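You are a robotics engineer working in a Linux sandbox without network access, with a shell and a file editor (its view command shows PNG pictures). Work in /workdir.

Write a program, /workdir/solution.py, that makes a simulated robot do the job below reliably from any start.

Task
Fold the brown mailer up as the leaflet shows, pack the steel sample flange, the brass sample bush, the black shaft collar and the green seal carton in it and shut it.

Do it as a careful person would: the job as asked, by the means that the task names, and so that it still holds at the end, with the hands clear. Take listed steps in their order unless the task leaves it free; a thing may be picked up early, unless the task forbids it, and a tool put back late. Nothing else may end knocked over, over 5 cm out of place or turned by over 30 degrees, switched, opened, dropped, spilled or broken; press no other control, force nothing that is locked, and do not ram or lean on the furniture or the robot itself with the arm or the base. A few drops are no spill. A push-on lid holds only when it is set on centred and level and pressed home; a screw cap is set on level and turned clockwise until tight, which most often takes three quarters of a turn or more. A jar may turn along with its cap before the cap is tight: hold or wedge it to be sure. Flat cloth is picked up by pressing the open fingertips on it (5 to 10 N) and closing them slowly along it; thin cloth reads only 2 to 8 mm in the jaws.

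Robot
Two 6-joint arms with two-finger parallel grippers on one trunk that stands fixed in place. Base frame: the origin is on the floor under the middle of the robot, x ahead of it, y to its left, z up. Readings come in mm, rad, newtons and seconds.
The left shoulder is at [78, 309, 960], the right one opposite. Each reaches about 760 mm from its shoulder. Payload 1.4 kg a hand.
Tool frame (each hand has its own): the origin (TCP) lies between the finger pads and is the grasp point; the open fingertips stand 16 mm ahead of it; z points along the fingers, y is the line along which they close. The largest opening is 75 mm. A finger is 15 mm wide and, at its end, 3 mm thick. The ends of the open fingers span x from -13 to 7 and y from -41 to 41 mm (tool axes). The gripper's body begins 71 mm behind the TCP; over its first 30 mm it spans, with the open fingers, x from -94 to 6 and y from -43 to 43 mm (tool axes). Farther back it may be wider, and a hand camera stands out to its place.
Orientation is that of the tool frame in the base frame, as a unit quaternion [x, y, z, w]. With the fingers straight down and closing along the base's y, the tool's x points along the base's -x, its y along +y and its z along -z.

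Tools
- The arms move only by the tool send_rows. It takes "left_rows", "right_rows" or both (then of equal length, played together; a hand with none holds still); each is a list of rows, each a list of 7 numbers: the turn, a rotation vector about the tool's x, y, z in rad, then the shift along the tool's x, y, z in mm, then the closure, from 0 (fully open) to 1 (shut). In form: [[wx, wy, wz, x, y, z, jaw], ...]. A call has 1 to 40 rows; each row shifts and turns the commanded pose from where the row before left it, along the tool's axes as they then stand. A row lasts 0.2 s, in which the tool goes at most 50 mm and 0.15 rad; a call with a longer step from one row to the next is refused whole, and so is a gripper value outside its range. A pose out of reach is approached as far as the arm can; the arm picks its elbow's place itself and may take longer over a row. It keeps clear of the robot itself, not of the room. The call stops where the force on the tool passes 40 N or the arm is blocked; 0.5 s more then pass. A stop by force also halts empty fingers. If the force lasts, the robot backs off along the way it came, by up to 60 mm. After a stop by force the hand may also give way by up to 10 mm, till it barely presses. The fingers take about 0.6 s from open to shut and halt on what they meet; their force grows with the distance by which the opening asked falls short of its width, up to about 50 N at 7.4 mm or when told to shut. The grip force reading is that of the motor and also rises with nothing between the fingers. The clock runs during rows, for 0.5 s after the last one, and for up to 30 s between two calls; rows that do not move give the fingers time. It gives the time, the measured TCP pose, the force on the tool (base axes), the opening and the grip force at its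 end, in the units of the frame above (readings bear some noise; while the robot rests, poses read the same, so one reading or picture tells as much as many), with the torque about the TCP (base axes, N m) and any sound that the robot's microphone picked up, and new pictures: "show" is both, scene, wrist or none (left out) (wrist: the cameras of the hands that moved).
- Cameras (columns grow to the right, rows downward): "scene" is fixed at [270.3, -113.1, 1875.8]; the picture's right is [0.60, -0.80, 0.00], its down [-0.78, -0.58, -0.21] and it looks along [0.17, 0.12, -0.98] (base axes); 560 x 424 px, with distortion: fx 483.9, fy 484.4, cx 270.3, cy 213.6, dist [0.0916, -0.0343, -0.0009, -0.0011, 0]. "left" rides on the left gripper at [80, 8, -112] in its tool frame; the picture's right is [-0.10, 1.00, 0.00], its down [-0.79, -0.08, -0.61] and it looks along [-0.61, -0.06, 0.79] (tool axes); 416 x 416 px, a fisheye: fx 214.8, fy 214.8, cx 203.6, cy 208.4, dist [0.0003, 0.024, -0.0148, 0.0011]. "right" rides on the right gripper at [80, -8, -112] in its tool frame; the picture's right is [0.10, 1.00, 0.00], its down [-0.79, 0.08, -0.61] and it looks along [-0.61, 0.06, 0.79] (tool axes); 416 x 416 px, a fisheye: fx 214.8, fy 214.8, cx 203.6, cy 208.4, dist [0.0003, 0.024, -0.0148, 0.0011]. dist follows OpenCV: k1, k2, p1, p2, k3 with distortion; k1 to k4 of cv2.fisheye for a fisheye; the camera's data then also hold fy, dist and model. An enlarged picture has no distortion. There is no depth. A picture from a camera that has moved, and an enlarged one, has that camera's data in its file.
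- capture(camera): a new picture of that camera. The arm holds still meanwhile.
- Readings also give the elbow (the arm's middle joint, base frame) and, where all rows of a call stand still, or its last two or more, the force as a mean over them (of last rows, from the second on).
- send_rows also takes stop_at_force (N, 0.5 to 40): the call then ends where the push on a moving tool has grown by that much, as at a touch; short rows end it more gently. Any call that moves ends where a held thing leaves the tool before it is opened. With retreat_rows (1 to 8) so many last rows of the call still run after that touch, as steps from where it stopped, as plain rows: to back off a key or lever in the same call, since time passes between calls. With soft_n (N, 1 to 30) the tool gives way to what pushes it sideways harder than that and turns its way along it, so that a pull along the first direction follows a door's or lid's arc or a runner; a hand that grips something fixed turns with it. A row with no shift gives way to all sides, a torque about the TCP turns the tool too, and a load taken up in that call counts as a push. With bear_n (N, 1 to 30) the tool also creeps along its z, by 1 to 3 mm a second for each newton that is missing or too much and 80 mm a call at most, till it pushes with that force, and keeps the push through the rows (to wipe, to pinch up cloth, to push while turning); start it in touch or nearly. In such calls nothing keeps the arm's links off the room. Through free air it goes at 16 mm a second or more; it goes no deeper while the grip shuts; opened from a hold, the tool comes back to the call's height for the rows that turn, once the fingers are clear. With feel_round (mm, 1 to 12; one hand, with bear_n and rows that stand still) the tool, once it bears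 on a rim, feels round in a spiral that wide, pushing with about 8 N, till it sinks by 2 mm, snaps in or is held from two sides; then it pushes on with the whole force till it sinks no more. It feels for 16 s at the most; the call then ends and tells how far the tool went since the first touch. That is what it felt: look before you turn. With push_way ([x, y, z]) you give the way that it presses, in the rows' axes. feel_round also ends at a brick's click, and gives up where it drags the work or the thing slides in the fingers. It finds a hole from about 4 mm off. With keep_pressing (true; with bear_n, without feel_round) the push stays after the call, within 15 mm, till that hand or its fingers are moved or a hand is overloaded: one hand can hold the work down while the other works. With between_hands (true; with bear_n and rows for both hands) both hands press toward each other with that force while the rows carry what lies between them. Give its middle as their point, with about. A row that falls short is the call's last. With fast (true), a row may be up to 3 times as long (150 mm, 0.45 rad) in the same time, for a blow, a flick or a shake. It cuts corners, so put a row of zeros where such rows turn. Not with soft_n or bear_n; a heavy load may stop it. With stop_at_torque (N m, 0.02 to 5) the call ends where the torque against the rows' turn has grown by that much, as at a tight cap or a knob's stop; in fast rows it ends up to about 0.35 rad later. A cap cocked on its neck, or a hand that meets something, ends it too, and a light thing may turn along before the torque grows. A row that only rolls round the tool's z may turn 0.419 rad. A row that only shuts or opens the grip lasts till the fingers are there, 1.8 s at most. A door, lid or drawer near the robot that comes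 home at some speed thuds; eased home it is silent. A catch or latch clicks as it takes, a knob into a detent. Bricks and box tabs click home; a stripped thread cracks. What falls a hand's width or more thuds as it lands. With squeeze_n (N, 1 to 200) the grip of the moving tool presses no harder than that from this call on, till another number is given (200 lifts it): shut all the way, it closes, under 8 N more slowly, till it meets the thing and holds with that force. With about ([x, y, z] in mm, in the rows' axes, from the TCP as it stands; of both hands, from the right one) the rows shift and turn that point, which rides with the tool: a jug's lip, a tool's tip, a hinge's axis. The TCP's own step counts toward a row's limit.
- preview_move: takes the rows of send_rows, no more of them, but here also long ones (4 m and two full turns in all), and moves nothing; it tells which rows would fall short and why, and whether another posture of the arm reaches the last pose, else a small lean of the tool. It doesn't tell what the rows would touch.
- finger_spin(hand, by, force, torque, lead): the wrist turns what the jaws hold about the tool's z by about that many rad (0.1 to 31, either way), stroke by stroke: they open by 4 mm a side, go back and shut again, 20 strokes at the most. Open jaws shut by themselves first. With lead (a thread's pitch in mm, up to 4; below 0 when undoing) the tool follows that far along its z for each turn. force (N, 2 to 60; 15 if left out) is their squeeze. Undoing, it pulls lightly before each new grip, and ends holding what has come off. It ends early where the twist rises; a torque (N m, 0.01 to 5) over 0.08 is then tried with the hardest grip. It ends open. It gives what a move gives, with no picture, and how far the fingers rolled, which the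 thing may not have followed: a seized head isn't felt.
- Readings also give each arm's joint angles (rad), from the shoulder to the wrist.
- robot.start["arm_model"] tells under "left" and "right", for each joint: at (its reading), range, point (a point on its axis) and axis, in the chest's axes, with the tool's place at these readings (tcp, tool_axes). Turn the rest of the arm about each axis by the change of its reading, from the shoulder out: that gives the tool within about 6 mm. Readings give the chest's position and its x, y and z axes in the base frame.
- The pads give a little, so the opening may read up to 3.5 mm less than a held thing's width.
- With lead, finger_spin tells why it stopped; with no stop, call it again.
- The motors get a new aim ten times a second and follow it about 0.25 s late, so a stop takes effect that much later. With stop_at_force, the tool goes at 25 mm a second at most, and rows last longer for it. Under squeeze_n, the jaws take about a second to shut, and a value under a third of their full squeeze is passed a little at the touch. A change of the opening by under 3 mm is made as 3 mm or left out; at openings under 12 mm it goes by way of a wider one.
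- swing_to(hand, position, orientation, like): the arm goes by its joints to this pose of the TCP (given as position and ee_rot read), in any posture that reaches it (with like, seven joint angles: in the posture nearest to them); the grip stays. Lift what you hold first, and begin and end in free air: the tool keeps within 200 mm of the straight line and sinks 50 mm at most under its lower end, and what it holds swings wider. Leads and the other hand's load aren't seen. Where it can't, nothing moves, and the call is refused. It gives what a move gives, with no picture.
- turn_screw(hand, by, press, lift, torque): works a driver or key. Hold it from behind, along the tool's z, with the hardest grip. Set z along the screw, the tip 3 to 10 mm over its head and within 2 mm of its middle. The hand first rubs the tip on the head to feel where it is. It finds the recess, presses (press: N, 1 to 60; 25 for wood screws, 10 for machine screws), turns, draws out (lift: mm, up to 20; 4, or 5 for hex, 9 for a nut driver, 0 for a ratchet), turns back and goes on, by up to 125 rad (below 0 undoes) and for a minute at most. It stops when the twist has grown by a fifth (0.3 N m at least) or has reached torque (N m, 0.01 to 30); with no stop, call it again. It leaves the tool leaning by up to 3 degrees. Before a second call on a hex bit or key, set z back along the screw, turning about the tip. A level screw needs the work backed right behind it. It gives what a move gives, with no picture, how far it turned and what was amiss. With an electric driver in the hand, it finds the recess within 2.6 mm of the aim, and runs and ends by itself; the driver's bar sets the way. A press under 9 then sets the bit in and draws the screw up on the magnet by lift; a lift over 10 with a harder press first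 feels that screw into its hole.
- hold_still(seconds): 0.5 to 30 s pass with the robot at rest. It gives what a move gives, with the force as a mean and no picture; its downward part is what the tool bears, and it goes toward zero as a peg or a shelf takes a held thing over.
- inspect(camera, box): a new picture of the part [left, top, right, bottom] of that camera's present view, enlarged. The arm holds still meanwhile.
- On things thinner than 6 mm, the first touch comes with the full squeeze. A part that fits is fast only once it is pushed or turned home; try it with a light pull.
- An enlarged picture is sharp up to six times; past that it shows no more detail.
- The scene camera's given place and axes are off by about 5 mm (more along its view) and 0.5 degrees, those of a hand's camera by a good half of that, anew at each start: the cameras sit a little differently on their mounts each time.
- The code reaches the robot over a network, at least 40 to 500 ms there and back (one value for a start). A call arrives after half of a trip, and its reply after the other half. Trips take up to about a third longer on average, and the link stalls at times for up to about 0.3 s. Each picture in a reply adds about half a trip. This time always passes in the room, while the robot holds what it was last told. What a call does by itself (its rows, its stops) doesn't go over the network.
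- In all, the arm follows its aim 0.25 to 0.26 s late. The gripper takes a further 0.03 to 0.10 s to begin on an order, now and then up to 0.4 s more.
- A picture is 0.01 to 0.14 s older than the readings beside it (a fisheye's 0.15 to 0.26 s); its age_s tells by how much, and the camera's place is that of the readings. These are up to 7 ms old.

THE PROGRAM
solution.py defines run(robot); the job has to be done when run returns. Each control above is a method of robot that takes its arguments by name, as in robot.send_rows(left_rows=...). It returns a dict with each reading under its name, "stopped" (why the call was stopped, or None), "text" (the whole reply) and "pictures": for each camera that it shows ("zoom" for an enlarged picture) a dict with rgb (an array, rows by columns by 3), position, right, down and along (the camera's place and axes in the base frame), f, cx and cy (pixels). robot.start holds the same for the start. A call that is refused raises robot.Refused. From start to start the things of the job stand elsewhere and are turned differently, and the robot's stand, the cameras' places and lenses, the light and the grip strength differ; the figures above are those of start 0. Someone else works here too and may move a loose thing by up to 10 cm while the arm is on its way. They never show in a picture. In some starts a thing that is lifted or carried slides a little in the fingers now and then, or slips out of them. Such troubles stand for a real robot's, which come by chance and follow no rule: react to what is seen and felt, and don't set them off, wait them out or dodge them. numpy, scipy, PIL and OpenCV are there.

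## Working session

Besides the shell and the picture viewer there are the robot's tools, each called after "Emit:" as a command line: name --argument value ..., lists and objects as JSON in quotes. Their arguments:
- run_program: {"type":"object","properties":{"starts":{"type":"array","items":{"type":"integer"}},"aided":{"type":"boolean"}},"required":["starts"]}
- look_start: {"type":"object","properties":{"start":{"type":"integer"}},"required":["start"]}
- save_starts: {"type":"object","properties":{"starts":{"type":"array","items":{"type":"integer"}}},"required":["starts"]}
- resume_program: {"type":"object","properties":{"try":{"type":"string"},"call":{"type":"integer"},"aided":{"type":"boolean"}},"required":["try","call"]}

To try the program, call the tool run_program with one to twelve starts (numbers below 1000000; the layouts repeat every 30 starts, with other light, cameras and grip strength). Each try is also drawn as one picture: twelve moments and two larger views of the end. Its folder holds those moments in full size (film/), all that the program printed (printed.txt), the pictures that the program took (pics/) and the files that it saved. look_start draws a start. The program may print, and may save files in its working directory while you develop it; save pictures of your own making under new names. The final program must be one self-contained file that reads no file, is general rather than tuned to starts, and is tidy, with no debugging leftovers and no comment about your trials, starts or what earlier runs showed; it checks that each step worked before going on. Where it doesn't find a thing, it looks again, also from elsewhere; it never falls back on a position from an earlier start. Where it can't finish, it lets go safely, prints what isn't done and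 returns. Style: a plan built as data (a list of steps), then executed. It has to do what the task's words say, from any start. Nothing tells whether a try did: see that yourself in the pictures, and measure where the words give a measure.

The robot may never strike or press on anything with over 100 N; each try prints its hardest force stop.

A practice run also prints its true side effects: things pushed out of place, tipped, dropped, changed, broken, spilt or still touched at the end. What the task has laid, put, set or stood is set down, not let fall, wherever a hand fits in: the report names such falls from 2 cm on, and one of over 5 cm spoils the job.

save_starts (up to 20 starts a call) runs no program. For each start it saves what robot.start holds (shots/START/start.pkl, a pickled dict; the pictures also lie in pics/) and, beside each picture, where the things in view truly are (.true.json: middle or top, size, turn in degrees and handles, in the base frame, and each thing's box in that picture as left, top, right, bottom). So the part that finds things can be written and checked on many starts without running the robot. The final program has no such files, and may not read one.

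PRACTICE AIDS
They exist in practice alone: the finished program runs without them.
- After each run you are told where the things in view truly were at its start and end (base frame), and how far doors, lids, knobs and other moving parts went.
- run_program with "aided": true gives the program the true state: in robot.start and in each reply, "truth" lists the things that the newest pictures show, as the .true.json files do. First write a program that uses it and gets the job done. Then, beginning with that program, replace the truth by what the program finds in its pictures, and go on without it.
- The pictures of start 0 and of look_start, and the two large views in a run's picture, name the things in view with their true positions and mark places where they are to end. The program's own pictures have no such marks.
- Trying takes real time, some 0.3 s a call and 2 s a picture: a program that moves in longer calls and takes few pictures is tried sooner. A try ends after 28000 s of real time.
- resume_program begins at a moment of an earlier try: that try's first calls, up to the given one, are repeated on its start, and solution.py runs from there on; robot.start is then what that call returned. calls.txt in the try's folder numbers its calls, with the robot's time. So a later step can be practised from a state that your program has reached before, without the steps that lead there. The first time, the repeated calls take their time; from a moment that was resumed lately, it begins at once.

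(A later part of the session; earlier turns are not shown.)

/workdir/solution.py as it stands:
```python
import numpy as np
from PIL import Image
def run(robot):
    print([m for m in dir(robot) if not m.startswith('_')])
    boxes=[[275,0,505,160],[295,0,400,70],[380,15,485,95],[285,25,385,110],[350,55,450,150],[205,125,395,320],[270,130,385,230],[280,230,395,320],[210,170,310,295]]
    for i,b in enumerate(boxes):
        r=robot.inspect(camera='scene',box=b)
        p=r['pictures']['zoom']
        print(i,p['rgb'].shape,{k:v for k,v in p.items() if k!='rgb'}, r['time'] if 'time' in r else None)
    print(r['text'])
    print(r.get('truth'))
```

```bash
cd /workdir; ls -R runs/003_start0; head -c 600 runs/003_start0/printed.txt; python3 -c "
from PIL import Image
import glob
f=sorted(glob.glob('runs/003_start0/pics/*zoom*.png'))
print(f)
W=Image.new('RGB',(560*3,420*3))
for i,x in enumerate(f): W.paste(Image.open(x),(560*(i%3),420*(i//3)))
W.save('/tmp/a.png')"
```

```text
runs/003_start0:
calls.txt
film
film.png
pics
printed.txt
solution.py

runs/003_start0/film:
00_0s.png
01_0s.png
02_0s.png
03_0s.png
04_0s.png
05_0s.png
06_1s.png
07_1s.png
08_1s.png
09_1s.png
10_1s.png
11_1s.png

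runs/003_start0/pics:
000_left.json
000_left.png
000_right.json
000_right.png
000_scene.json
000_scene.png
001_zoom.json
001_zoom.png
002_zoom.json
002_zoom.png
003_zoom.json
003_zoom.png
004_zoom.json
004_zoom.png
005_zoom.json
005_zoom.png
006_zoom.json
006_zoom.png
007_zoom.json
007_zoom.png
008_zoom.json
008_zoom.png
009_zoom.json
009_zoom.png
['Refused', 'start']
0 (420, 560, 3) {'position': array([ 270.3, -113.1, 1875.8]), 'right': array([ 0.5969, -0.8023,  0.    ]), 'down': array([-0.7846, -0.5837, -0.209 ]), 'along': array([ 0.1677,  0.1247, -0.9779]), 'f': 1200.3, 'cx': -11.7, 'cy': 526.8, 'age_s': 0.043} None
1 (420, 560, 3) {'position': array([ 270.3, -113.1, 1875.8]), 'right': array([ 0.5969, -0.8023,  0.    ]), 'down': array([-0.7846, -0.5837, -0.209 ]), 'along': array([ 0.1677,  0.1247, -0.9779]), 'f': 2612.9, 'cx': -131.8, 'cy': 1146.9, 'age_s': 0.02} None
2 (420, 560, 3) {'position': array([ 270.3, -113.1, 1875.8]), 'rig['runs/003_start0/pics/001_zoom.png', 'runs/003_start0/pics/002_zoom.png', 'runs/003_start0/pics/003_zoom.png', 'runs/003_start0/pics/004_zoom.png', 'runs/003_start0/pics/005_zoom.png', 'runs/003_start0/pics/006_zoom.png', 'runs/003_start0/pics/007_zoom.png', 'runs/003_start0/pics/008_zoom.png', 'runs/003_start0/pics/009_zoom.png']
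```

View /tmp/a.png

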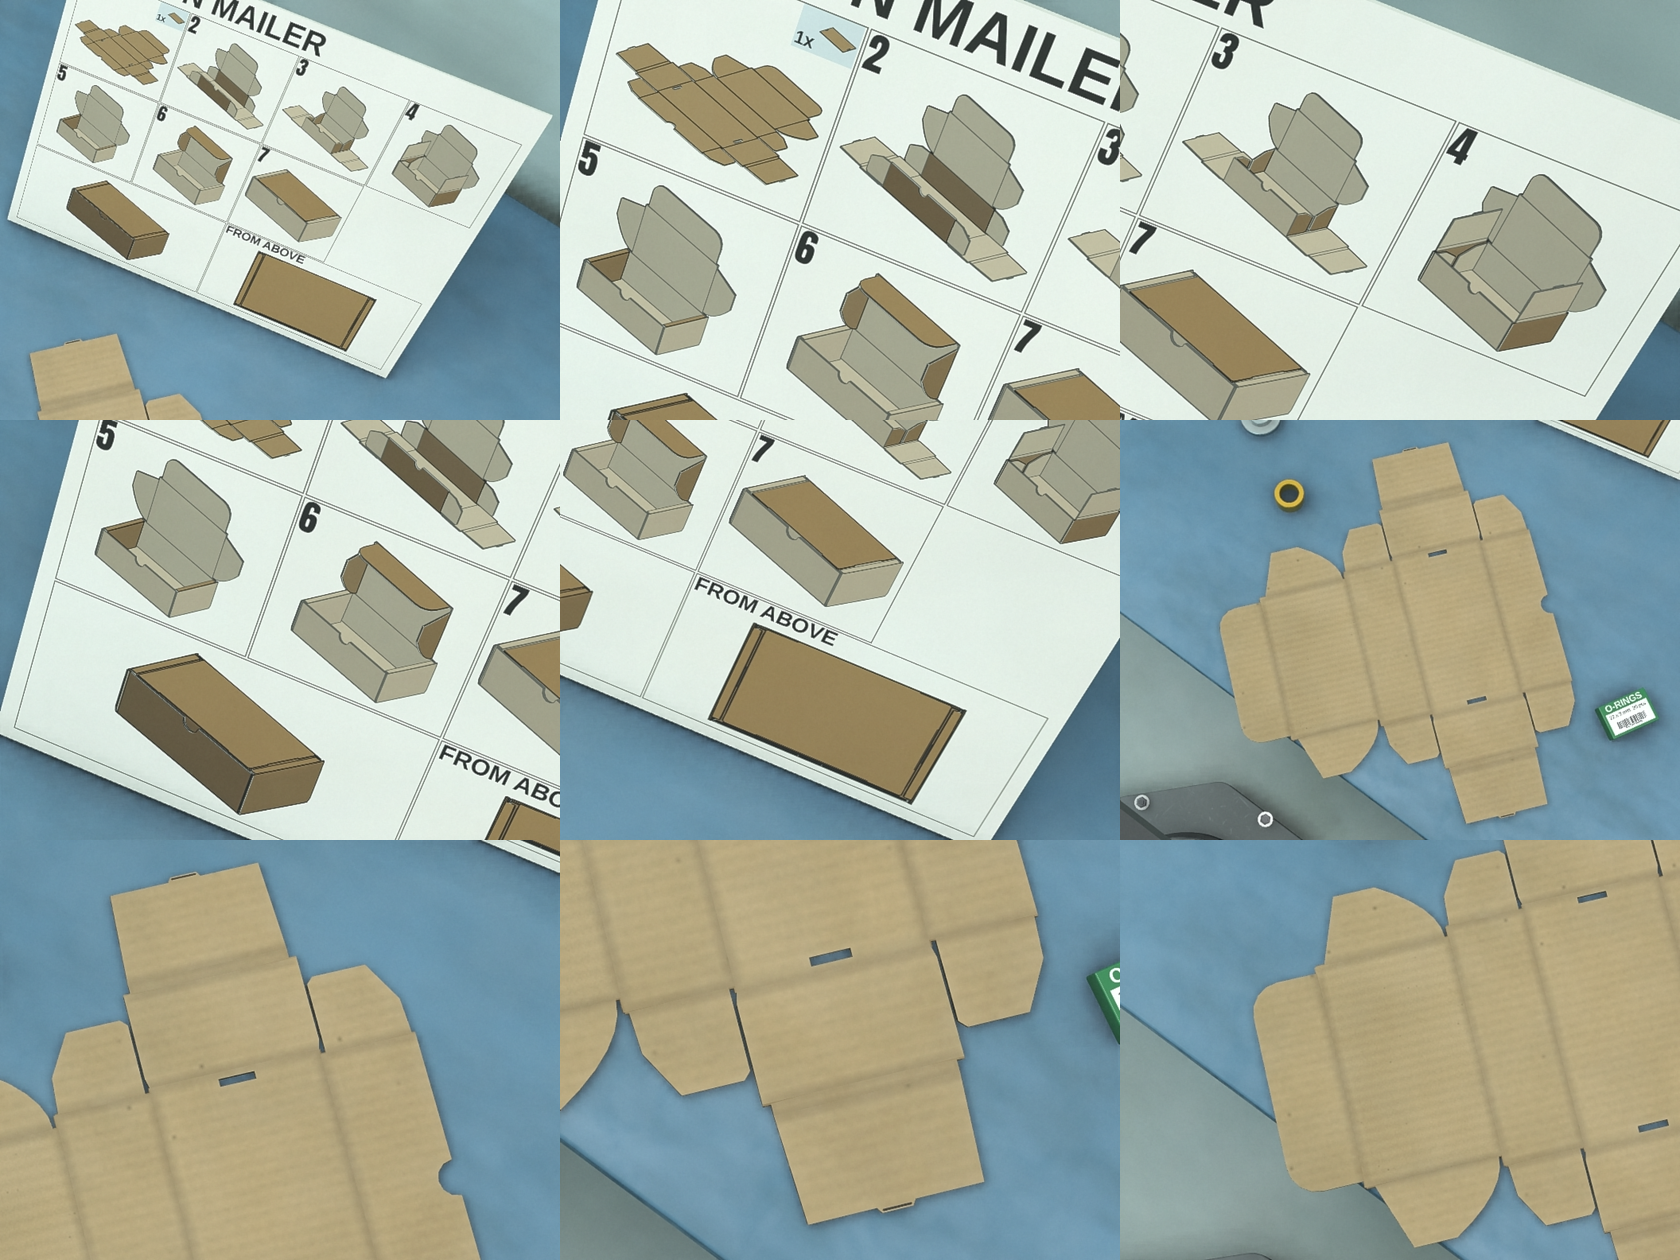

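```bash
cd /workdir; mkdir -p dev; cat > dev/parts.py <<'EOF'
import json,numpy as np,collections
D=collections.defaultdict(list)
for s in range(30):
  for cam in ('scene','left','right'):
    t=json.load(open(f'shots/{s}/pics/000_{cam}.true.json'))['things']
    m=[x for x in t if x['name']=='brown mailer']
    if not m: continue
    m=m[0]
    c=np.array(m['centre']);a=np.radians(m['yaw'])
    R=np.array([[np.cos(a),-np.sin(a),0],[np.sin(a),np.cos(a),0],[0,0,1]])
    for x in t:
        if 'pivot' in x:
            f=lambda p:(np.array(p)-c)@R
            D[x['name']].append(np.r_[f(x['centre']),f(x['pivot']),np.array(x['axis'])@R,x['shut_open'],f(x['handles'][0]) if 'handles' in x else [np.nan]*3])
np.set_printoptions(precision=1,suppress=True,linewidth=200)
for k,v in D.items():
    v=np.array(v);m=v.mean(0);print(k,len(v),'c',m[:3],'piv',m[3:6],'ax',m[6:9],m[9:11],'h',m[11:], 'sd',v.std(0)[:6].max())
EOF
python3 dev/parts.py
cat > dev/rect.py <<'EOF'
import json,numpy as np,cv2
from PIL import Image
def rect(png,c,yaw,S=4,xr=(-215,215),yr=(-120,255),z=723):
    j=json.load(open(png.replace('.png','.json')))
    im=np.array(Image.open(png).convert('RGB'))
    xs=np.arange(xr[0],xr[1],1/S);ys=np.arange(yr[1],yr[0],-1/S)
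    X,Y=np.meshgrid(xs,ys);a=np.radians(yaw)
    P=np.stack([c[0]+X*np.cos(a)-Y*np.sin(a),c[1]+X*np.sin(a)+Y*np.cos(a),np.full_like(X,z)],-1)-j['position']
    d=P@j['along'];u=P@j['right']/d*j['f']+j['cx'];v=P@j['down']/d*j['f']+j['cy']
    return cv2.remap(im,u.astype('f4'),v.astype('f4'),cv2.INTER_CUBIC)
if __name__=='__main__':
    out=None
    for n in (6,7,8,9):
        r=rect(f'runs/003_start0/pics/00{n}_zoom.png',(533,-89),50)
        if out is None: out=r
        else:
            m=cv2.erode((r.sum(-1)>0).astype('u1'),np.ones((15,15)))>0;out[m]=r[m]
    S=4
    for x in range(-200,201,50): cv2.line(out,((x+215)*S,0),((x+215)*S,20),(255,0,0),1);cv2.putText(out,str(x),((x+215)*S,35),0,0.5,(255,0,0))
    for y in range(-100,251,50): cv2.line(out,(0,(255-y)*S),(20,(255-y)*S),(255,0,0),1);cv2.putText(out,str(y),(20,(255-y)*S),0,0.5,(255,0,0))
    Image.fromarray(out).save('/tmp/a.png')
EOF
python3 dev/rect.py
```

```text
brown mailer left inner wall 72 c [-186.3    0.4    0. ] piv [-158.2    0.4    0. ] ax [0. 1. 0.] [90.  0.] h [-207.2    0.4    0. ] sd 0.8637343167997896
brown mailer left wall top 78 c [-154.9    0.3    0. ] piv [-151.3    0.2    0. ] ax [0. 1. 0.] [90.  0.] h [nan nan nan] sd 0.7528144986553106
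brown mailer left front ear 78 c [-112.6  -78.9    0. ] piv [-90.1 -81.2   0. ] ax [0. 1. 0.] [90.  0.] h [-129.6  -75.2    0. ] sd 0.6768565378266153
brown mailer left outer wall 78 c [-122.4    0.2    0. ] piv [-93.2   0.2   0. ] ax [0. 1. 0.] [90.  0.] h [nan nan nan] sd 0.6782320594681179
brown mailer front wall 63 c [ -0.1 -80.2   0. ] piv [  0.  -51.5   0. ] ax [-1.  0.  0.] [90.  0.] h [nan nan nan] sd 0.48182209965550715
brown mailer left back ear 42 c [-112.2   79.2    0. ] piv [-89.6  81.5   0. ] ax [0. 1. 0.] [90.  0.] h [-129.3   75.7    0. ] sd 0.661609586206132
brown mailer back wall 54 c [ 0.3 80.6  0. ] piv [ 0.2 51.4  0. ] ax [ 1. -0.  0.] [90.  0.] h [nan nan nan] sd 0.5516353673502148
brown mailer right front ear 72 c [112.4 -79.1   0. ] piv [ 89.7 -81.4   0. ] ax [-0. -1.  0.] [90.  0.] h [129.3 -75.4   0. ] sd 0.5765920098557906
brown mailer right outer wall 69 c [122.5  -0.1   0. ] piv [93.4 -0.   0. ] ax [-0. -1.  0.] [90.  0.] h [nan nan nan] sd 0.6916816267183107
brown mailer left lid wing 27 c [-102.8  160.     0. ] piv [-82. 158.   0.] ax [0. 1. 0.] [90.  0.] h [-122.7  170.2    0. ] sd 0.7525294896518266
brown mailer right wall top 57 c [154.8  -0.1   0. ] piv [151.2   0.    0. ] ax [-0. -1.  0.] [90.  0.] h [nan nan nan] sd 0.8745161917398894
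brown mailer right inner wall 51 c [186.1  -0.1   0. ] piv [158.   -0.1   0. ] ax [-0. -1.  0.] [90.  0.] h [207.1  -0.2   0. ] sd 0.8348114195608163
brown mailer right back ear 39 c [112.1  79.1   0. ] piv [89.7 81.3  0. ] ax [ 0. -1.  0.] [90.  0.] h [129.2  75.4   0. ] sd 0.6460182120685185
brown mailer right lid wing 27 c [103.3 159.7   0. ] piv [ 82.3 157.9   0. ] ax [-0. -1.  0.] [90.  0.] h [123.3 169.9   0. ] sd 0.5342405348589185
brown mailer lid 24 c [  0.2 159.7   0. ] piv [  0.1 109.5   0. ] ax [ 1. -0.  0.] [90.  0.] h [nan nan nan] sd 0.7351077005883807
brown mailer tuck flap 15 c [  0.3 234.8   0. ] piv [  0.4 209.    0. ] ax [ 1. -0.  0.] [90.  0.] h [  0.4 252.5   0. ] sd 0.6688684624429596
```

View /tmp/a.png

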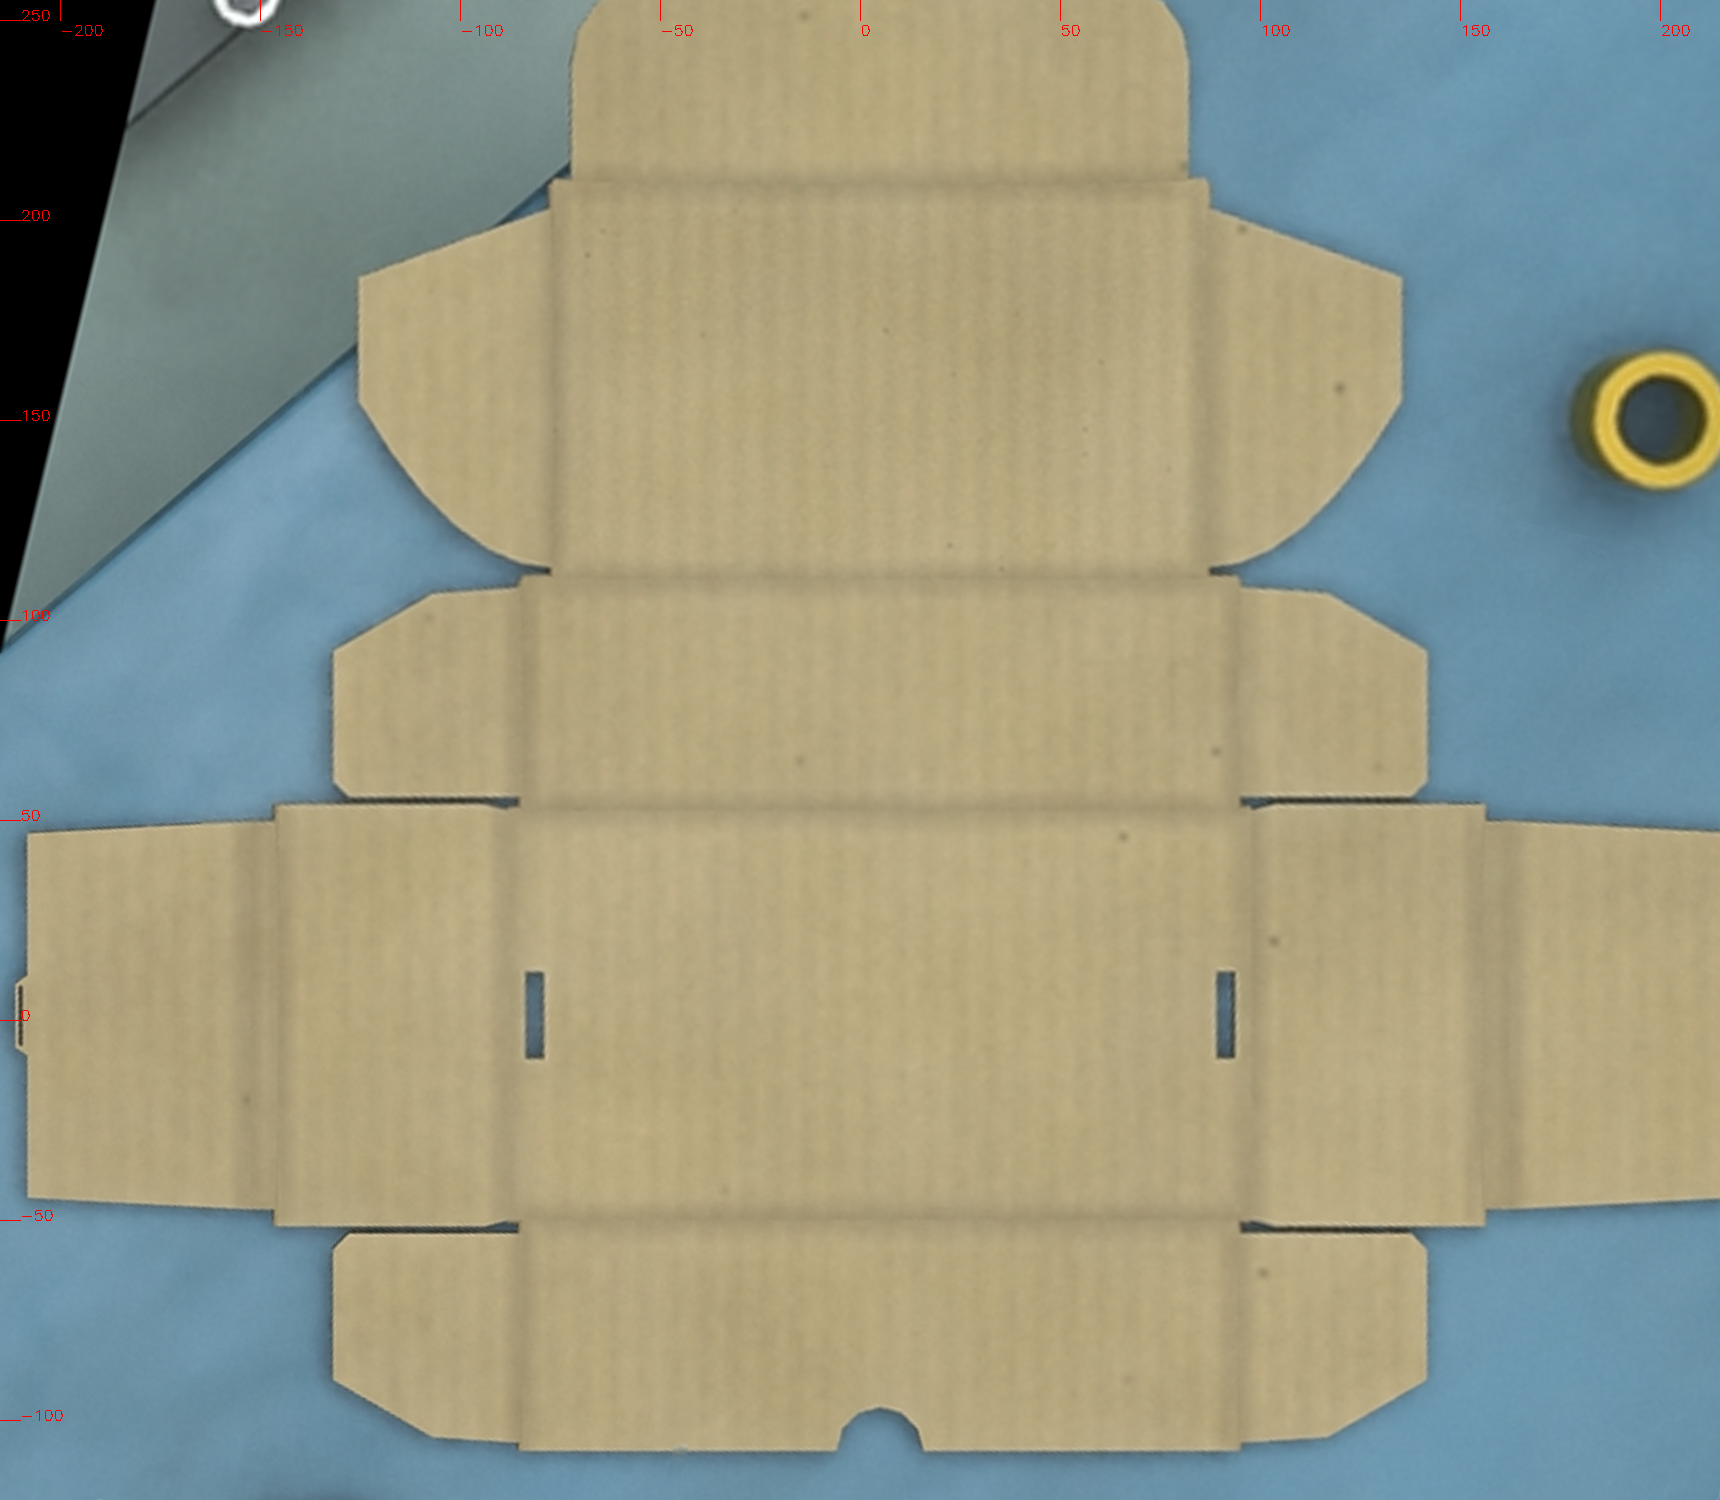

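```bash
cd /workdir; cat > dev/top.py <<'EOF'
import pickle,numpy as np,cv2
from PIL import Image
def proj(p,P):
    P=P-p['position'];d=P@p['along'];x=P@p['right']/d;y=P@p['down']/d
    k1,k2,p1,p2,k3=p['dist'];r2=np.minimum(x*x+y*y,2);g=1+k1*r2+k2*r2*r2
    return (x*g+2*p1*x*y+p2*(r2+2*x*x))*p['f']+p['cx'],(y*g+p1*(r2+2*y*y)+2*p2*x*y)*p['fy']+p['cy']
S=0.28
xs=np.arange(950,50,-1/S);ys=np.arange(680,-680,-1/S)
Y,X=np.meshgrid(ys,xs)
ims=[]
for s in range(30):
    p=pickle.load(open(f'shots/{s}/start.pkl','rb'))['pictures']['scene']
    u,v=proj(p,np.stack([X,Y,np.full_like(X,721)],-1))
    r=cv2.remap(p['rgb'],u.astype('f4'),v.astype('f4'),cv2.INTER_LINEAR)
    for x in (300,400,500,600,700): cv2.line(r,(int(680*S)-4,int((950-x)*S)),(int(680*S)+4,int((950-x)*S)),(255,0,0),1)
    cv2.putText(r,str(s),(5,20),0,0.7,(255,255,0),2)
    ims.append(r)
Image.fromarray(np.vstack([np.hstack(ims[i*5:i*5+5]) for i in range(6)])).save('/tmp/a.png')
EOF
python3 dev/top.py
```

```text
(no output)
```

View /tmp/a.png

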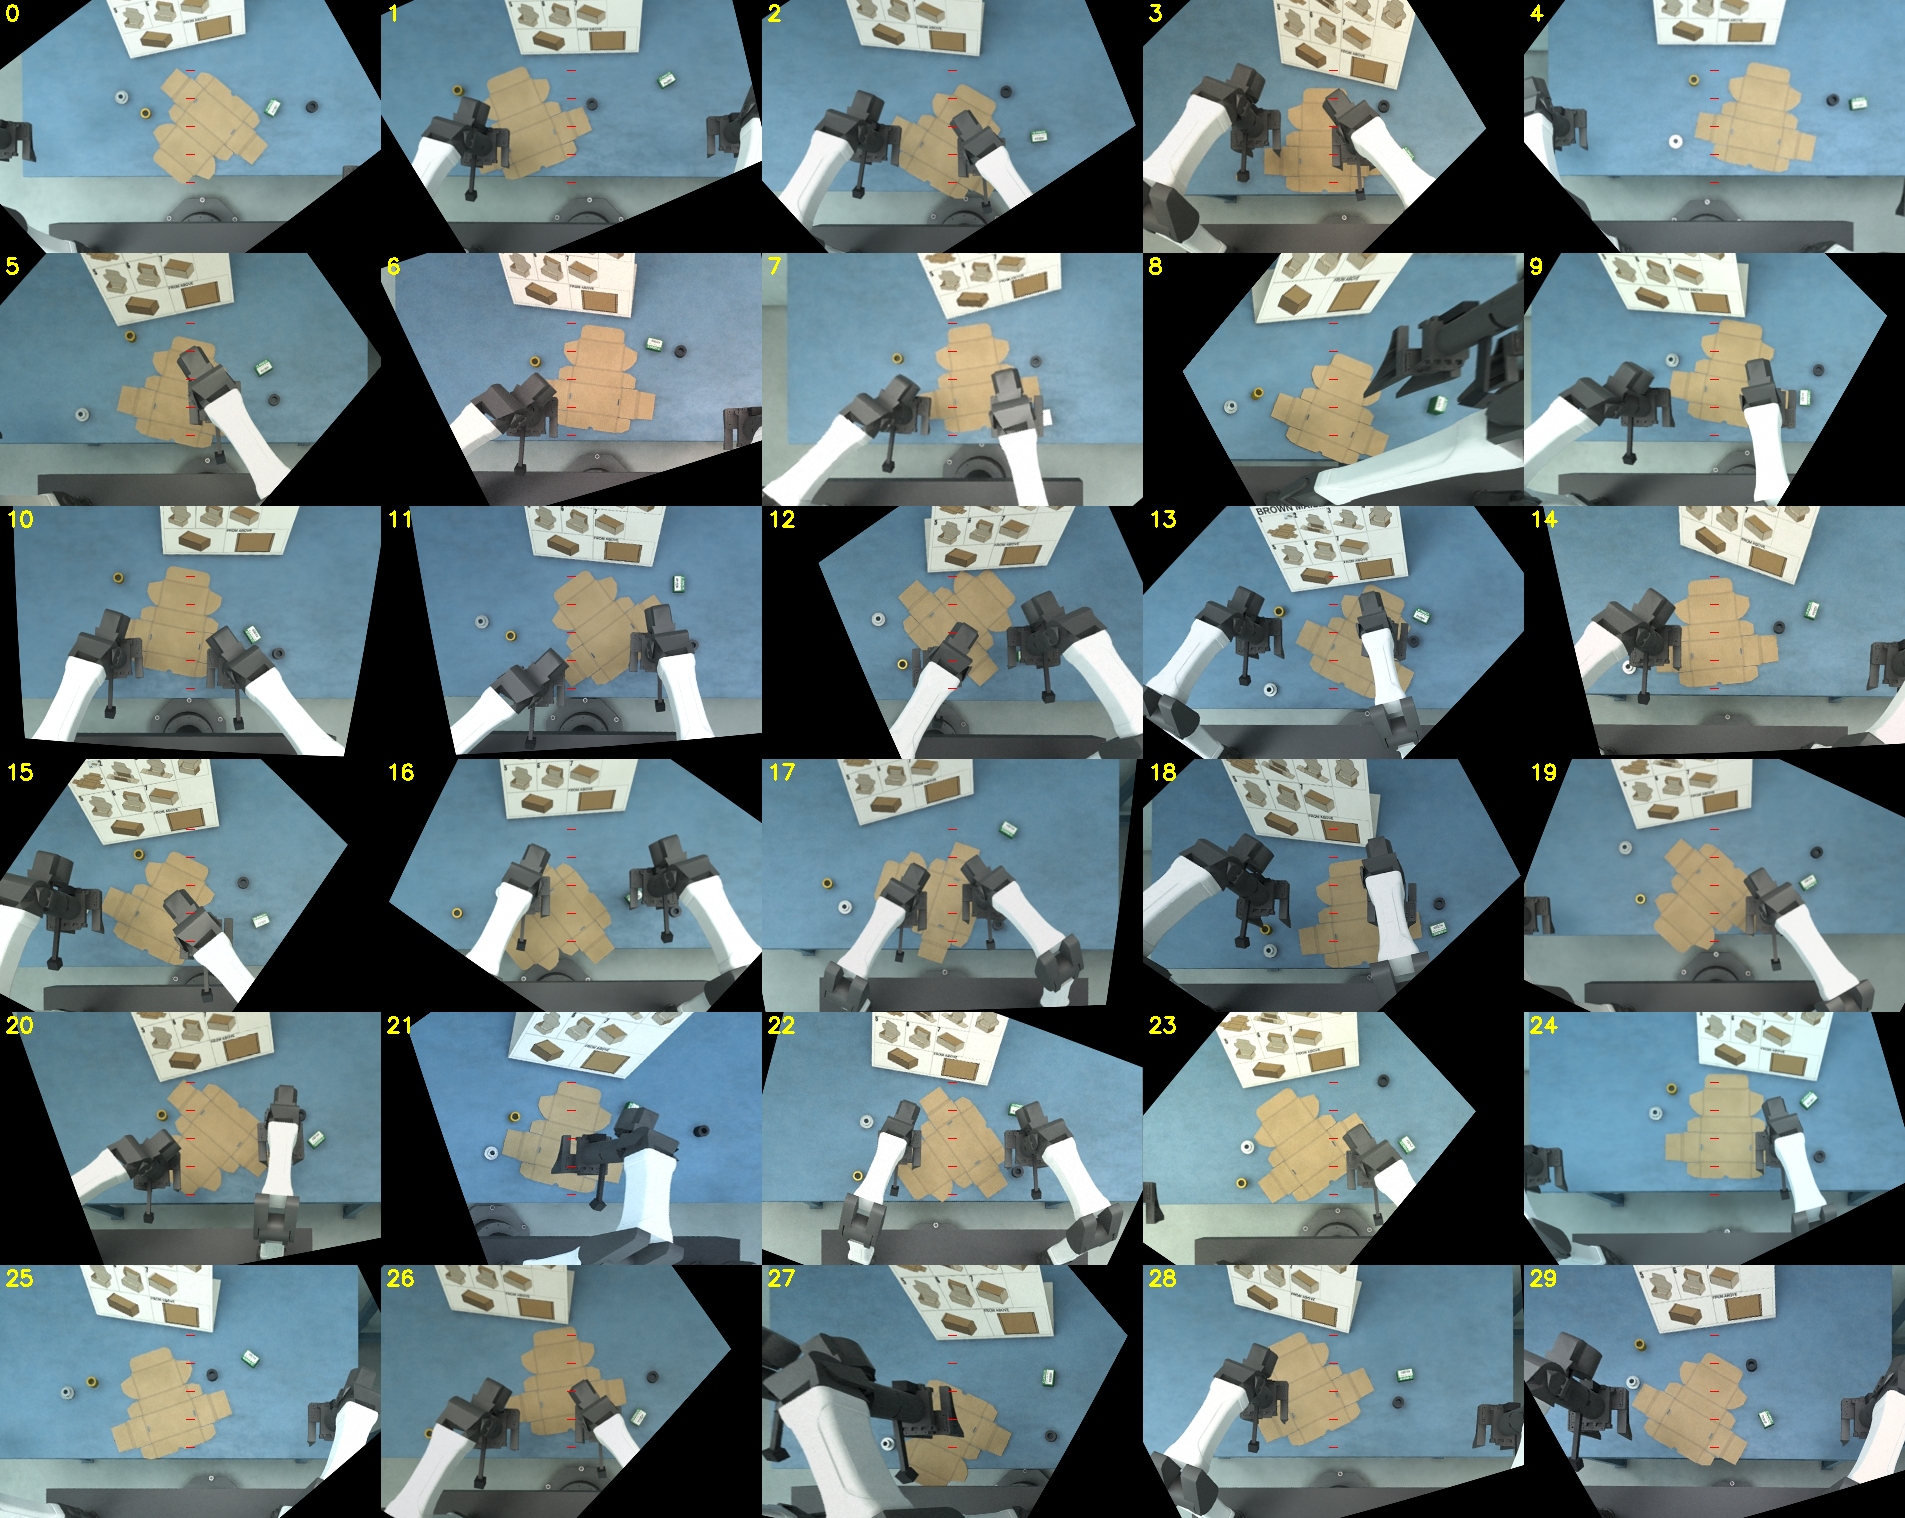

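```bash
cd /workdir; cat > dev/lib.py <<'EOF'
import numpy as np, cv2, time
from scipy.spatial.transform import Rotation as Rot
from PIL import Image
np.set_printoptions(precision=1, suppress=True, linewidth=200)
A=lambda *v: np.array(v[0] if len(v)==1 else v,float)
def unit(v): v=A(v); return v/np.linalg.norm(v)
def rot(axis,deg): return Rot.from_rotvec(unit(axis)*np.radians(deg)).as_matrix()
X_,Y_,Z_=np.eye(3)
def frame(z,x):
    z=unit(z); x=A(x); x=unit(x-z*(x@z)); return np.column_stack([x,np.cross(z,x),z])
DOWN=frame([0,0,-1],[-1,0,0])
class Kin:
    def __init__(s,model,chest):
        k=[i for i,a in enumerate(model['axis']) if np.linalg.norm(a)>.5]; s.k=k
        s.q0=A(model['at'])[k]; s.lim=A(model['range'])[k]
        s.pt=A(model['point'])[k]+chest; s.ax=np.array([unit(a) for a in A(model['axis'])[k]])
        s.p0=A(model['tcp'])+chest; s.R0=Rot.from_matrix(A(model['tool_axes']).T).as_matrix()
    def fk(s,q,full=False):
        R=np.eye(3);t=np.zeros(3);P=[];W=[]
        for a,p,d in zip(s.ax,s.pt,q-s.q0):
            P.append(R@p+t);W.append(R@a)
            K=np.array([[0,-a[2],a[1]],[a[2],0,-a[0]],[-a[1],a[0],0]])
            r=np.eye(3)+np.sin(d)*K+(1-np.cos(d))*K@K
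            t=t+R@(p-r@p);R=R@r
        p=R@s.p0+t;R=R@s.R0
        if not full: return p,R
        P=np.array(P);W=np.array(W)
        return p,R,np.vstack([np.cross(W,p-P).T,W.T]),P
    def ik(s,p,R,q=None,clip=True):
        q=(s.q0 if q is None else q).copy()
        for i in range(60):
            a,b,J,_=s.fk(q,True)
            e=np.r_[p-a,200*Rot.from_matrix(R@b.T).as_rotvec()];J[3:]*=200
            if np.linalg.norm(e)<.05:break
            d=J.T@np.linalg.solve(J@J.T+25*np.eye(6),e)
            q=q+d*min(1,.4/np.abs(d).max())
            if clip:q=np.clip(q,s.lim[:,0],s.lim[:,1])
        return q,np.linalg.norm(e)
    def margin(s,q): return np.minimum(q-s.lim[:,0],s.lim[:,1]-q)
EOF
cat > dev/reach.py <<'EOF'
import pickle,sys
sys.path.insert(0,'dev')
from lib import *
st=pickle.load(open('shots/14/start.pkl','rb'))
k=Kin(st['arm_model']['left'],A(st['chest position']))
print(k.fk(k.q0),st['left_position'])
q=np.array([0,0,np.pi/2,0,np.pi/2,0]);p,R,J,P=k.fk(q,True);print(p,R,P,J[3:].T,sep='\n')
for name,R in (('down',DOWN),('down yaw-45',rot(Z_,-45)@DOWN),('down yaw-90',rot(Z_,-90)@DOWN),('tilt out 30 yaw-45',rot(Z_,-45)@rot(Y_,-30)@DOWN)):
    print(name)
    for x in range(600,150,-50):
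        row=''
        for y in range(400,-301,-50):
            q,e=k.ik(A(x,y,740),R)
            row+=' %4s'%('.' if e>1 else '%.1f'%k.margin(q).min())
        print(x,row)
EOF
python3 dev/reach.py
```

```text
(array([318.2, 106.4, 957.6]), array([[-1.,  0.,  0.],
       [ 0.,  1.,  0.],
       [-0.,  0., -1.]])) [318.2, 106.3, 957.3]
[ 565.4  300.  1240.1]
[[-0.  0.  1.]
 [ 0.  1. -0.]
 [-1.  0. -0.]]
[[  60.   300.   919.3]
 [  80.   300.   960.2]
 [  80.   300.  1224.2]
 [ 325.   300.  1284.2]
 [ 399.   300.  1323.7]
 [ 434.3  300.  1284.2]]
[[ 0.  0. -1.]
 [ 0.  1.  0.]
 [ 0.  1. -0.]
 [ 0.  1.  0.]
 [ 0. -0.  1.]
 [-1.  0.  0.]]
down
600     .    .    .    .    .    .    .    .    .    .    .    .    .    .    .
550     .  0.2  0.3  0.2    .    .    .    .    .    .    .    .    .    .    .
500   0.6  0.6  0.6  0.6  0.6  0.5  0.4    .    .    .    .    .    .    .    .
450   0.8  0.8  0.8  0.8  0.8  0.7  0.7  0.5  0.3    .    .    .    .    .    .
400   0.9  1.0  1.0  1.0  0.9  0.9  0.8  0.7  0.6  0.4    .    .    .    .    .
350   1.1  1.0  1.0  1.0  1.1  1.0  0.9  0.9  0.8  0.6  0.4    .    .    .    .
300   0.8  0.8  0.7  0.8  0.8  0.9  1.0  1.0  0.9  0.8  0.6  0.3    .    .    .
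250   0.6  0.6  0.5  0.6  0.6  0.7  0.9  1.0  1.0  0.9  0.7  0.5    .    .    .
200   0.4  0.4  0.3  0.4  0.4  0.5  0.7  0.9  1.0  0.9  0.8  0.6  0.3    .    .
down yaw-45
600     .    .    .    .    .    .    .    .    .    .    .    .    .    .    .
550   0.4  0.4  0.4  0.4    .    .    .    .    .    .    .    .    .    .    .
500   0.7  0.7  0.7  0.7  0.6  0.5  0.4    .    .    .    .    .    .    .    .
450   0.8  0.9  0.8  0.8  0.8  0.7  0.6  0.5  0.2    .    .    .    .    .    .
400   1.0  1.0  1.0  1.0  0.9  0.9  0.8  0.7  0.6  0.3    .    .    .    .    .
350   1.0  0.9  0.9  1.0  1.0  1.0  0.9  0.8  0.7  0.6    .    .    .    .    .
300   0.7  0.7  0.7  0.7  0.8  0.9  1.0  0.9  0.8  0.7  0.5    .    .    .    .
250   0.5  0.5  0.5  0.5  0.6  0.8  0.9  1.0  0.9  0.8  0.6  0.3    .    .    .
200   0.3  0.3  0.3  0.3  0.5  0.6  0.8  1.0  1.0  0.9  0.7  0.5    .    .    .
down yaw-90
600     .    .    .    .    .    .    .    .    .    .    .    .    .    .    .
550   0.4  0.5  0.6  0.6  0.5  0.4    .    .    .    .    .    .    .    .    .
500   0.4  0.5  0.6  0.7  0.7  0.6  0.5  0.3    .    .    .    .    .    .    .
450   0.3  0.5  0.6  0.7  0.8  0.8  0.7  0.6  0.4    .    .    .    .    .    .
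400   0.3  0.5  0.6  0.8  0.9  0.9  0.9  0.8  0.6  0.4    .    .    .    .    .
350   0.3  0.5  0.6  0.8  0.9  1.1  1.0  0.9  0.8  0.6  0.3    .    .    .    .
300   0.3  0.5  0.6  0.6  0.7  0.9  1.0  1.0  0.9  0.7  0.5    .    .    .    .
250   0.2  0.3  0.4  0.4  0.5  0.7  0.9  1.0  0.9  0.8  0.6  0.3    .    .    .
200   0.1  0.1  0.2  0.3  0.4  0.6  0.7  0.9  1.0  0.9  0.7  0.5    .    .    .
tilt out 30 yaw-45
600   0.8  0.9  1.0  1.0  1.0  0.9  0.9  0.7    .    .    .    .    .    .    .
550   1.0  1.1  1.1  1.2  1.1  1.1  1.1  1.0  0.9  0.7    .    .    .    .    .
500   1.0  1.1  1.1  1.2  1.2  1.3  1.2  1.2  1.1  1.0  0.8    .    .    .    .
450   1.0  1.0  1.0  1.0  1.0  1.0  1.1  1.2  1.2  1.1  1.0  0.8    .    .    .
400   0.9  0.8  0.7  0.7  0.7  0.8  0.9  1.0  1.2  1.2  1.1  1.0  0.6    .    .
350   0.7  0.6  0.5  0.5  0.5  0.6  0.7  0.8  1.0  1.2  1.2  1.1  0.9    .    .
300   0.5  0.4  0.3  0.3  0.3  0.4  0.5  0.7  0.8  1.0  1.3  1.1  1.0  0.6    .
250   0.4  0.2  0.1  0.1  0.1  0.2  0.4  0.5  0.7  0.9  1.1  1.2  1.1  0.8    .
200   0.3  0.1    .    .    .  0.1  0.2  0.4  0.6  0.8  1.1  1.2  1.1  0.9    .
```

```bash
cd /workdir; cat > dev/bot.py <<'EOF'
def pose_of(r,h): return A(r[h+'_position']),Rot.from_quat(r[h+'_ee_rot']).as_matrix()
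def project(p,P):
    P=A(P)-p['position'];d=P@p['along'];x=P@p['right']/d;y=P@p['down']/d
    if p.get('model')=='radial':
        k1,k2,p1,p2,k3=p['dist'];r2=np.minimum(x*x+y*y,2);g=1+k1*r2+k2*r2*r2
        x,y=x*g+2*p1*x*y+p2*(r2+2*x*x),y*g+p1*(r2+2*y*y)+2*p2*x*y
    elif p.get('model')=='fisheye':
        x=P@p['right'];y=P@p['down'];r=np.hypot(x,y)+1e-9;t=np.arctan2(r,d);k=p['dist']
        g=t*(1+k[0]*t**2+k[1]*t**4+k[2]*t**6+k[3]*t**8)/r;x,y=x*g,y*g
    return np.stack([x*p['f']+p['cx'],y*p.get('fy',p['f'])+p['cy']],-1)
class Bot:
    def __init__(s,robot):
        s.robot=robot;s.r=robot.start;s.n=0
        s.cmd={h:pose_of(s.r,h) for h in('left','right')}
        s.jaw={h:round(1-s.r[h+'_opening']/75,2) for h in s.cmd}
        s.scene=robot.start['pictures'].get('scene') or robot.capture(camera='scene')['pictures']['scene']
    def pose(s,h): return pose_of(s.r,h)
    def go(s,step=25,turn=.1,hold=0,quiet=False,**kw):
        paths={h:kw.pop(h) for h in('left','right') if h in kw}
        paths={h:(w if isinstance(w,list) else [w]) for h,w in paths.items()}
        cur={h:(*s.cmd[h],s.jaw[h]) for h in paths}
        rows={h:[] for h in paths}
        for i in range(max(len(w) for w in paths.values())):
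            tg={}
            for h,w in paths.items():
                t=w[min(i,len(w)-1)];t=tuple(t)+(None,)*(3-len(t))
                tg[h]=tuple(c if x is None else x for x,c in zip(t,cur[h]))
            n=1
            for h in paths:
                n=max(n,np.linalg.norm(A(tg[h][0])-cur[h][0])/step,Rot.from_matrix(cur[h][1].T@tg[h][1]).magnitude()/turn)
            n=int(np.ceil(n))
            for h in paths:
                p,R,j=cur[h];w=Rot.from_matrix(R.T@tg[h][1]).as_rotvec()/n;d=(A(tg[h][0])-p)/n;dR=Rot.from_rotvec(w).as_matrix()
                for k in range(n):
                    rows[h].append([*map(float,w),*map(float,R.T@d),float(j+(tg[h][2]-j)*(k+1)/n)]);R=R@dR
                cur[h]=(A(tg[h][0]),tg[h][1],tg[h][2])
        for h in paths: rows[h]+=[[0]*6+[float(cur[h][2])]]*hold
        N=len(rows[h])
        for i in range(0,N,40):
            s.r=s.robot.send_rows(**{h+'_rows':rows[h][i:i+40] for h in paths},**kw);s.n+=1
            if s.r['stopped']: break
        for h in paths:
            s.cmd[h]=cur[h][:2];s.jaw[h]=cur[h][2]
            if not quiet: s.tell(h)
            if s.r['stopped']: s.cmd[h]=s.pose(h)
        return s.r
    def tell(s,h):
        p,R=s.pose(h);c,C=s.cmd[h]
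        print('t%.0f'%s.r['time'],h[0],'at',p,'err',p-c,np.degrees(Rot.from_matrix(R@C.T).as_rotvec()),'F',A(s.r[h+'_ft_force']),'op',s.r[h+'_opening'],s.r['stopped'] or '')
    def zoom(s,P,rad,name=None):
        c=project(s.scene,P);w=rad*s.scene['f']/np.linalg.norm(A(P)-s.scene['position'])
        b=[int(max(0,c[0]-w*4/3)),int(max(0,c[1]-w)),int(min(560,c[0]+w*4/3)),int(min(424,c[1]+w))]
        r=s.robot.inspect(camera='scene',box=b);s.truth=r.get('truth');return r['pictures']['zoom']
    def angles(s,truth=None):
        t=truth or s.truth
        print('   ',' | '.join(x['name'][13:]+' %.0f'%x['now'] for x in t if 'now' in x and abs(x['now'])>.9),[(x['centre'],x['yaw'],x['tilt']) for x in t if x['name']=='brown mailer'])
EOF
cat > dev/mk.sh <<'EOF'
#!/bin/bash
cd /workdir; cat dev/lib.py dev/bot.py "$@" > solution.py; python3 -m py_compile solution.py
EOF
chmod +x dev/mk.sh
cat > dev/sheet.py <<'EOF'
import sys,glob,os
from PIL import Image,ImageDraw
# sheet.py [run] [first] [last] [cols] [scale]
run=sys.argv[1] if len(sys.argv)>1 and sys.argv[1]!='-' else sorted(glob.glob('/workdir/runs/*'),key=os.path.getmtime)[-1]
if not os.path.isdir(run): run=glob.glob('/workdir/runs/'+run+'*')[0]
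a=int(sys.argv[2]) if len(sys.argv)>2 else 1;b=int(sys.argv[3]) if len(sys.argv)>3 else 9999
cols=int(sys.argv[4]) if len(sys.argv)>4 else 3;sc=float(sys.argv[5]) if len(sys.argv)>5 else 1
f=[x for x in sorted(glob.glob(run+'/pics/*.png')) if a<=int(os.path.basename(x).split('_')[0])<=b]
if len(sys.argv)>6: f=[x for x in f if any(k in x for k in sys.argv[6].split(','))]
ims=[Image.open(x).convert('RGB') for x in f];w=int(max(i.width for i in ims)*sc);h=int(424*sc)
cols=min(cols,len(f))
W=Image.new('RGB',(w*cols,h*((len(f)+cols-1)//cols)))
for i,(x,im) in enumerate(zip(f,ims)):
    im=im.resize((int(im.width*sc),int(im.height*sc)),Image.LANCZOS);ImageDraw.Draw(im).text((3,3),os.path.basename(x)[:-4],fill=(255,0,0));W.paste(im,(w*(i%cols),h*(i//cols)))
W.save('/tmp/a.png');print(run,len(f),W.size)
EOF
cat > dev/t1.py <<'EOF'
def run(robot):
    b=Bot(robot)
    b.go(left=(A(320,200,950),DOWN),right=(A(320,-250,950),DOWN))
    print(b.r['text'])
    b.go(left=(A(320,200,950),DOWN),right=(A(320,-250,950),DOWN),hold=3)
    # show the hands to the scene camera
    Rl=frame([0.8,-0.6,0],[0,0,-1]);Rr=frame([0.8,0.6,0],[0.6,-0.8,0])
    b.go(left=(A(500,100,1050),Rl),right=(A(500,-150,1050),Rr),hold=2)
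    b.zoom(b.pose('left')[0]-Rl[:,2]*50,110);b.zoom(b.pose('right')[0]-Rr[:,2]*50,110)
    b.go(left=(None,None,1),right=(None,None,1),hold=4)
    b.zoom(b.pose('left')[0]-Rl[:,2]*30,70);b.zoom(b.pose('right')[0]-Rr[:,2]*30,70)
    robot.capture(camera='left');robot.capture(camera='right')
    b.go(left=(A(400,150,850),DOWN),right=(A(400,-150,850),DOWN),hold=2)
    robot.capture(camera='left');robot.capture(camera='right')
    b.go(left=(A(400,230,760),DOWN),hold=2)
    b.go(left=(A(400,230,720),DOWN),step=4,stop_at_force=6)
    print(b.r['text'])
    b.go(left=(None,None),hold=3)
    b.go(left=(b.cmd['left'][0]+[0,0,-5],None),hold=3)
    b.go(left=(b.cmd['left'][0]+[0,0,-5],None),hold=3)
    b.go(left=(b.cmd['left'][0]+[0,0,-5],None),hold=3)
    b.go(left=(b.cmd['left'][0]+[0,0,45],None),hold=3)
EOF
dev/mk.sh dev/t1.py
```

```text
(no output)
```

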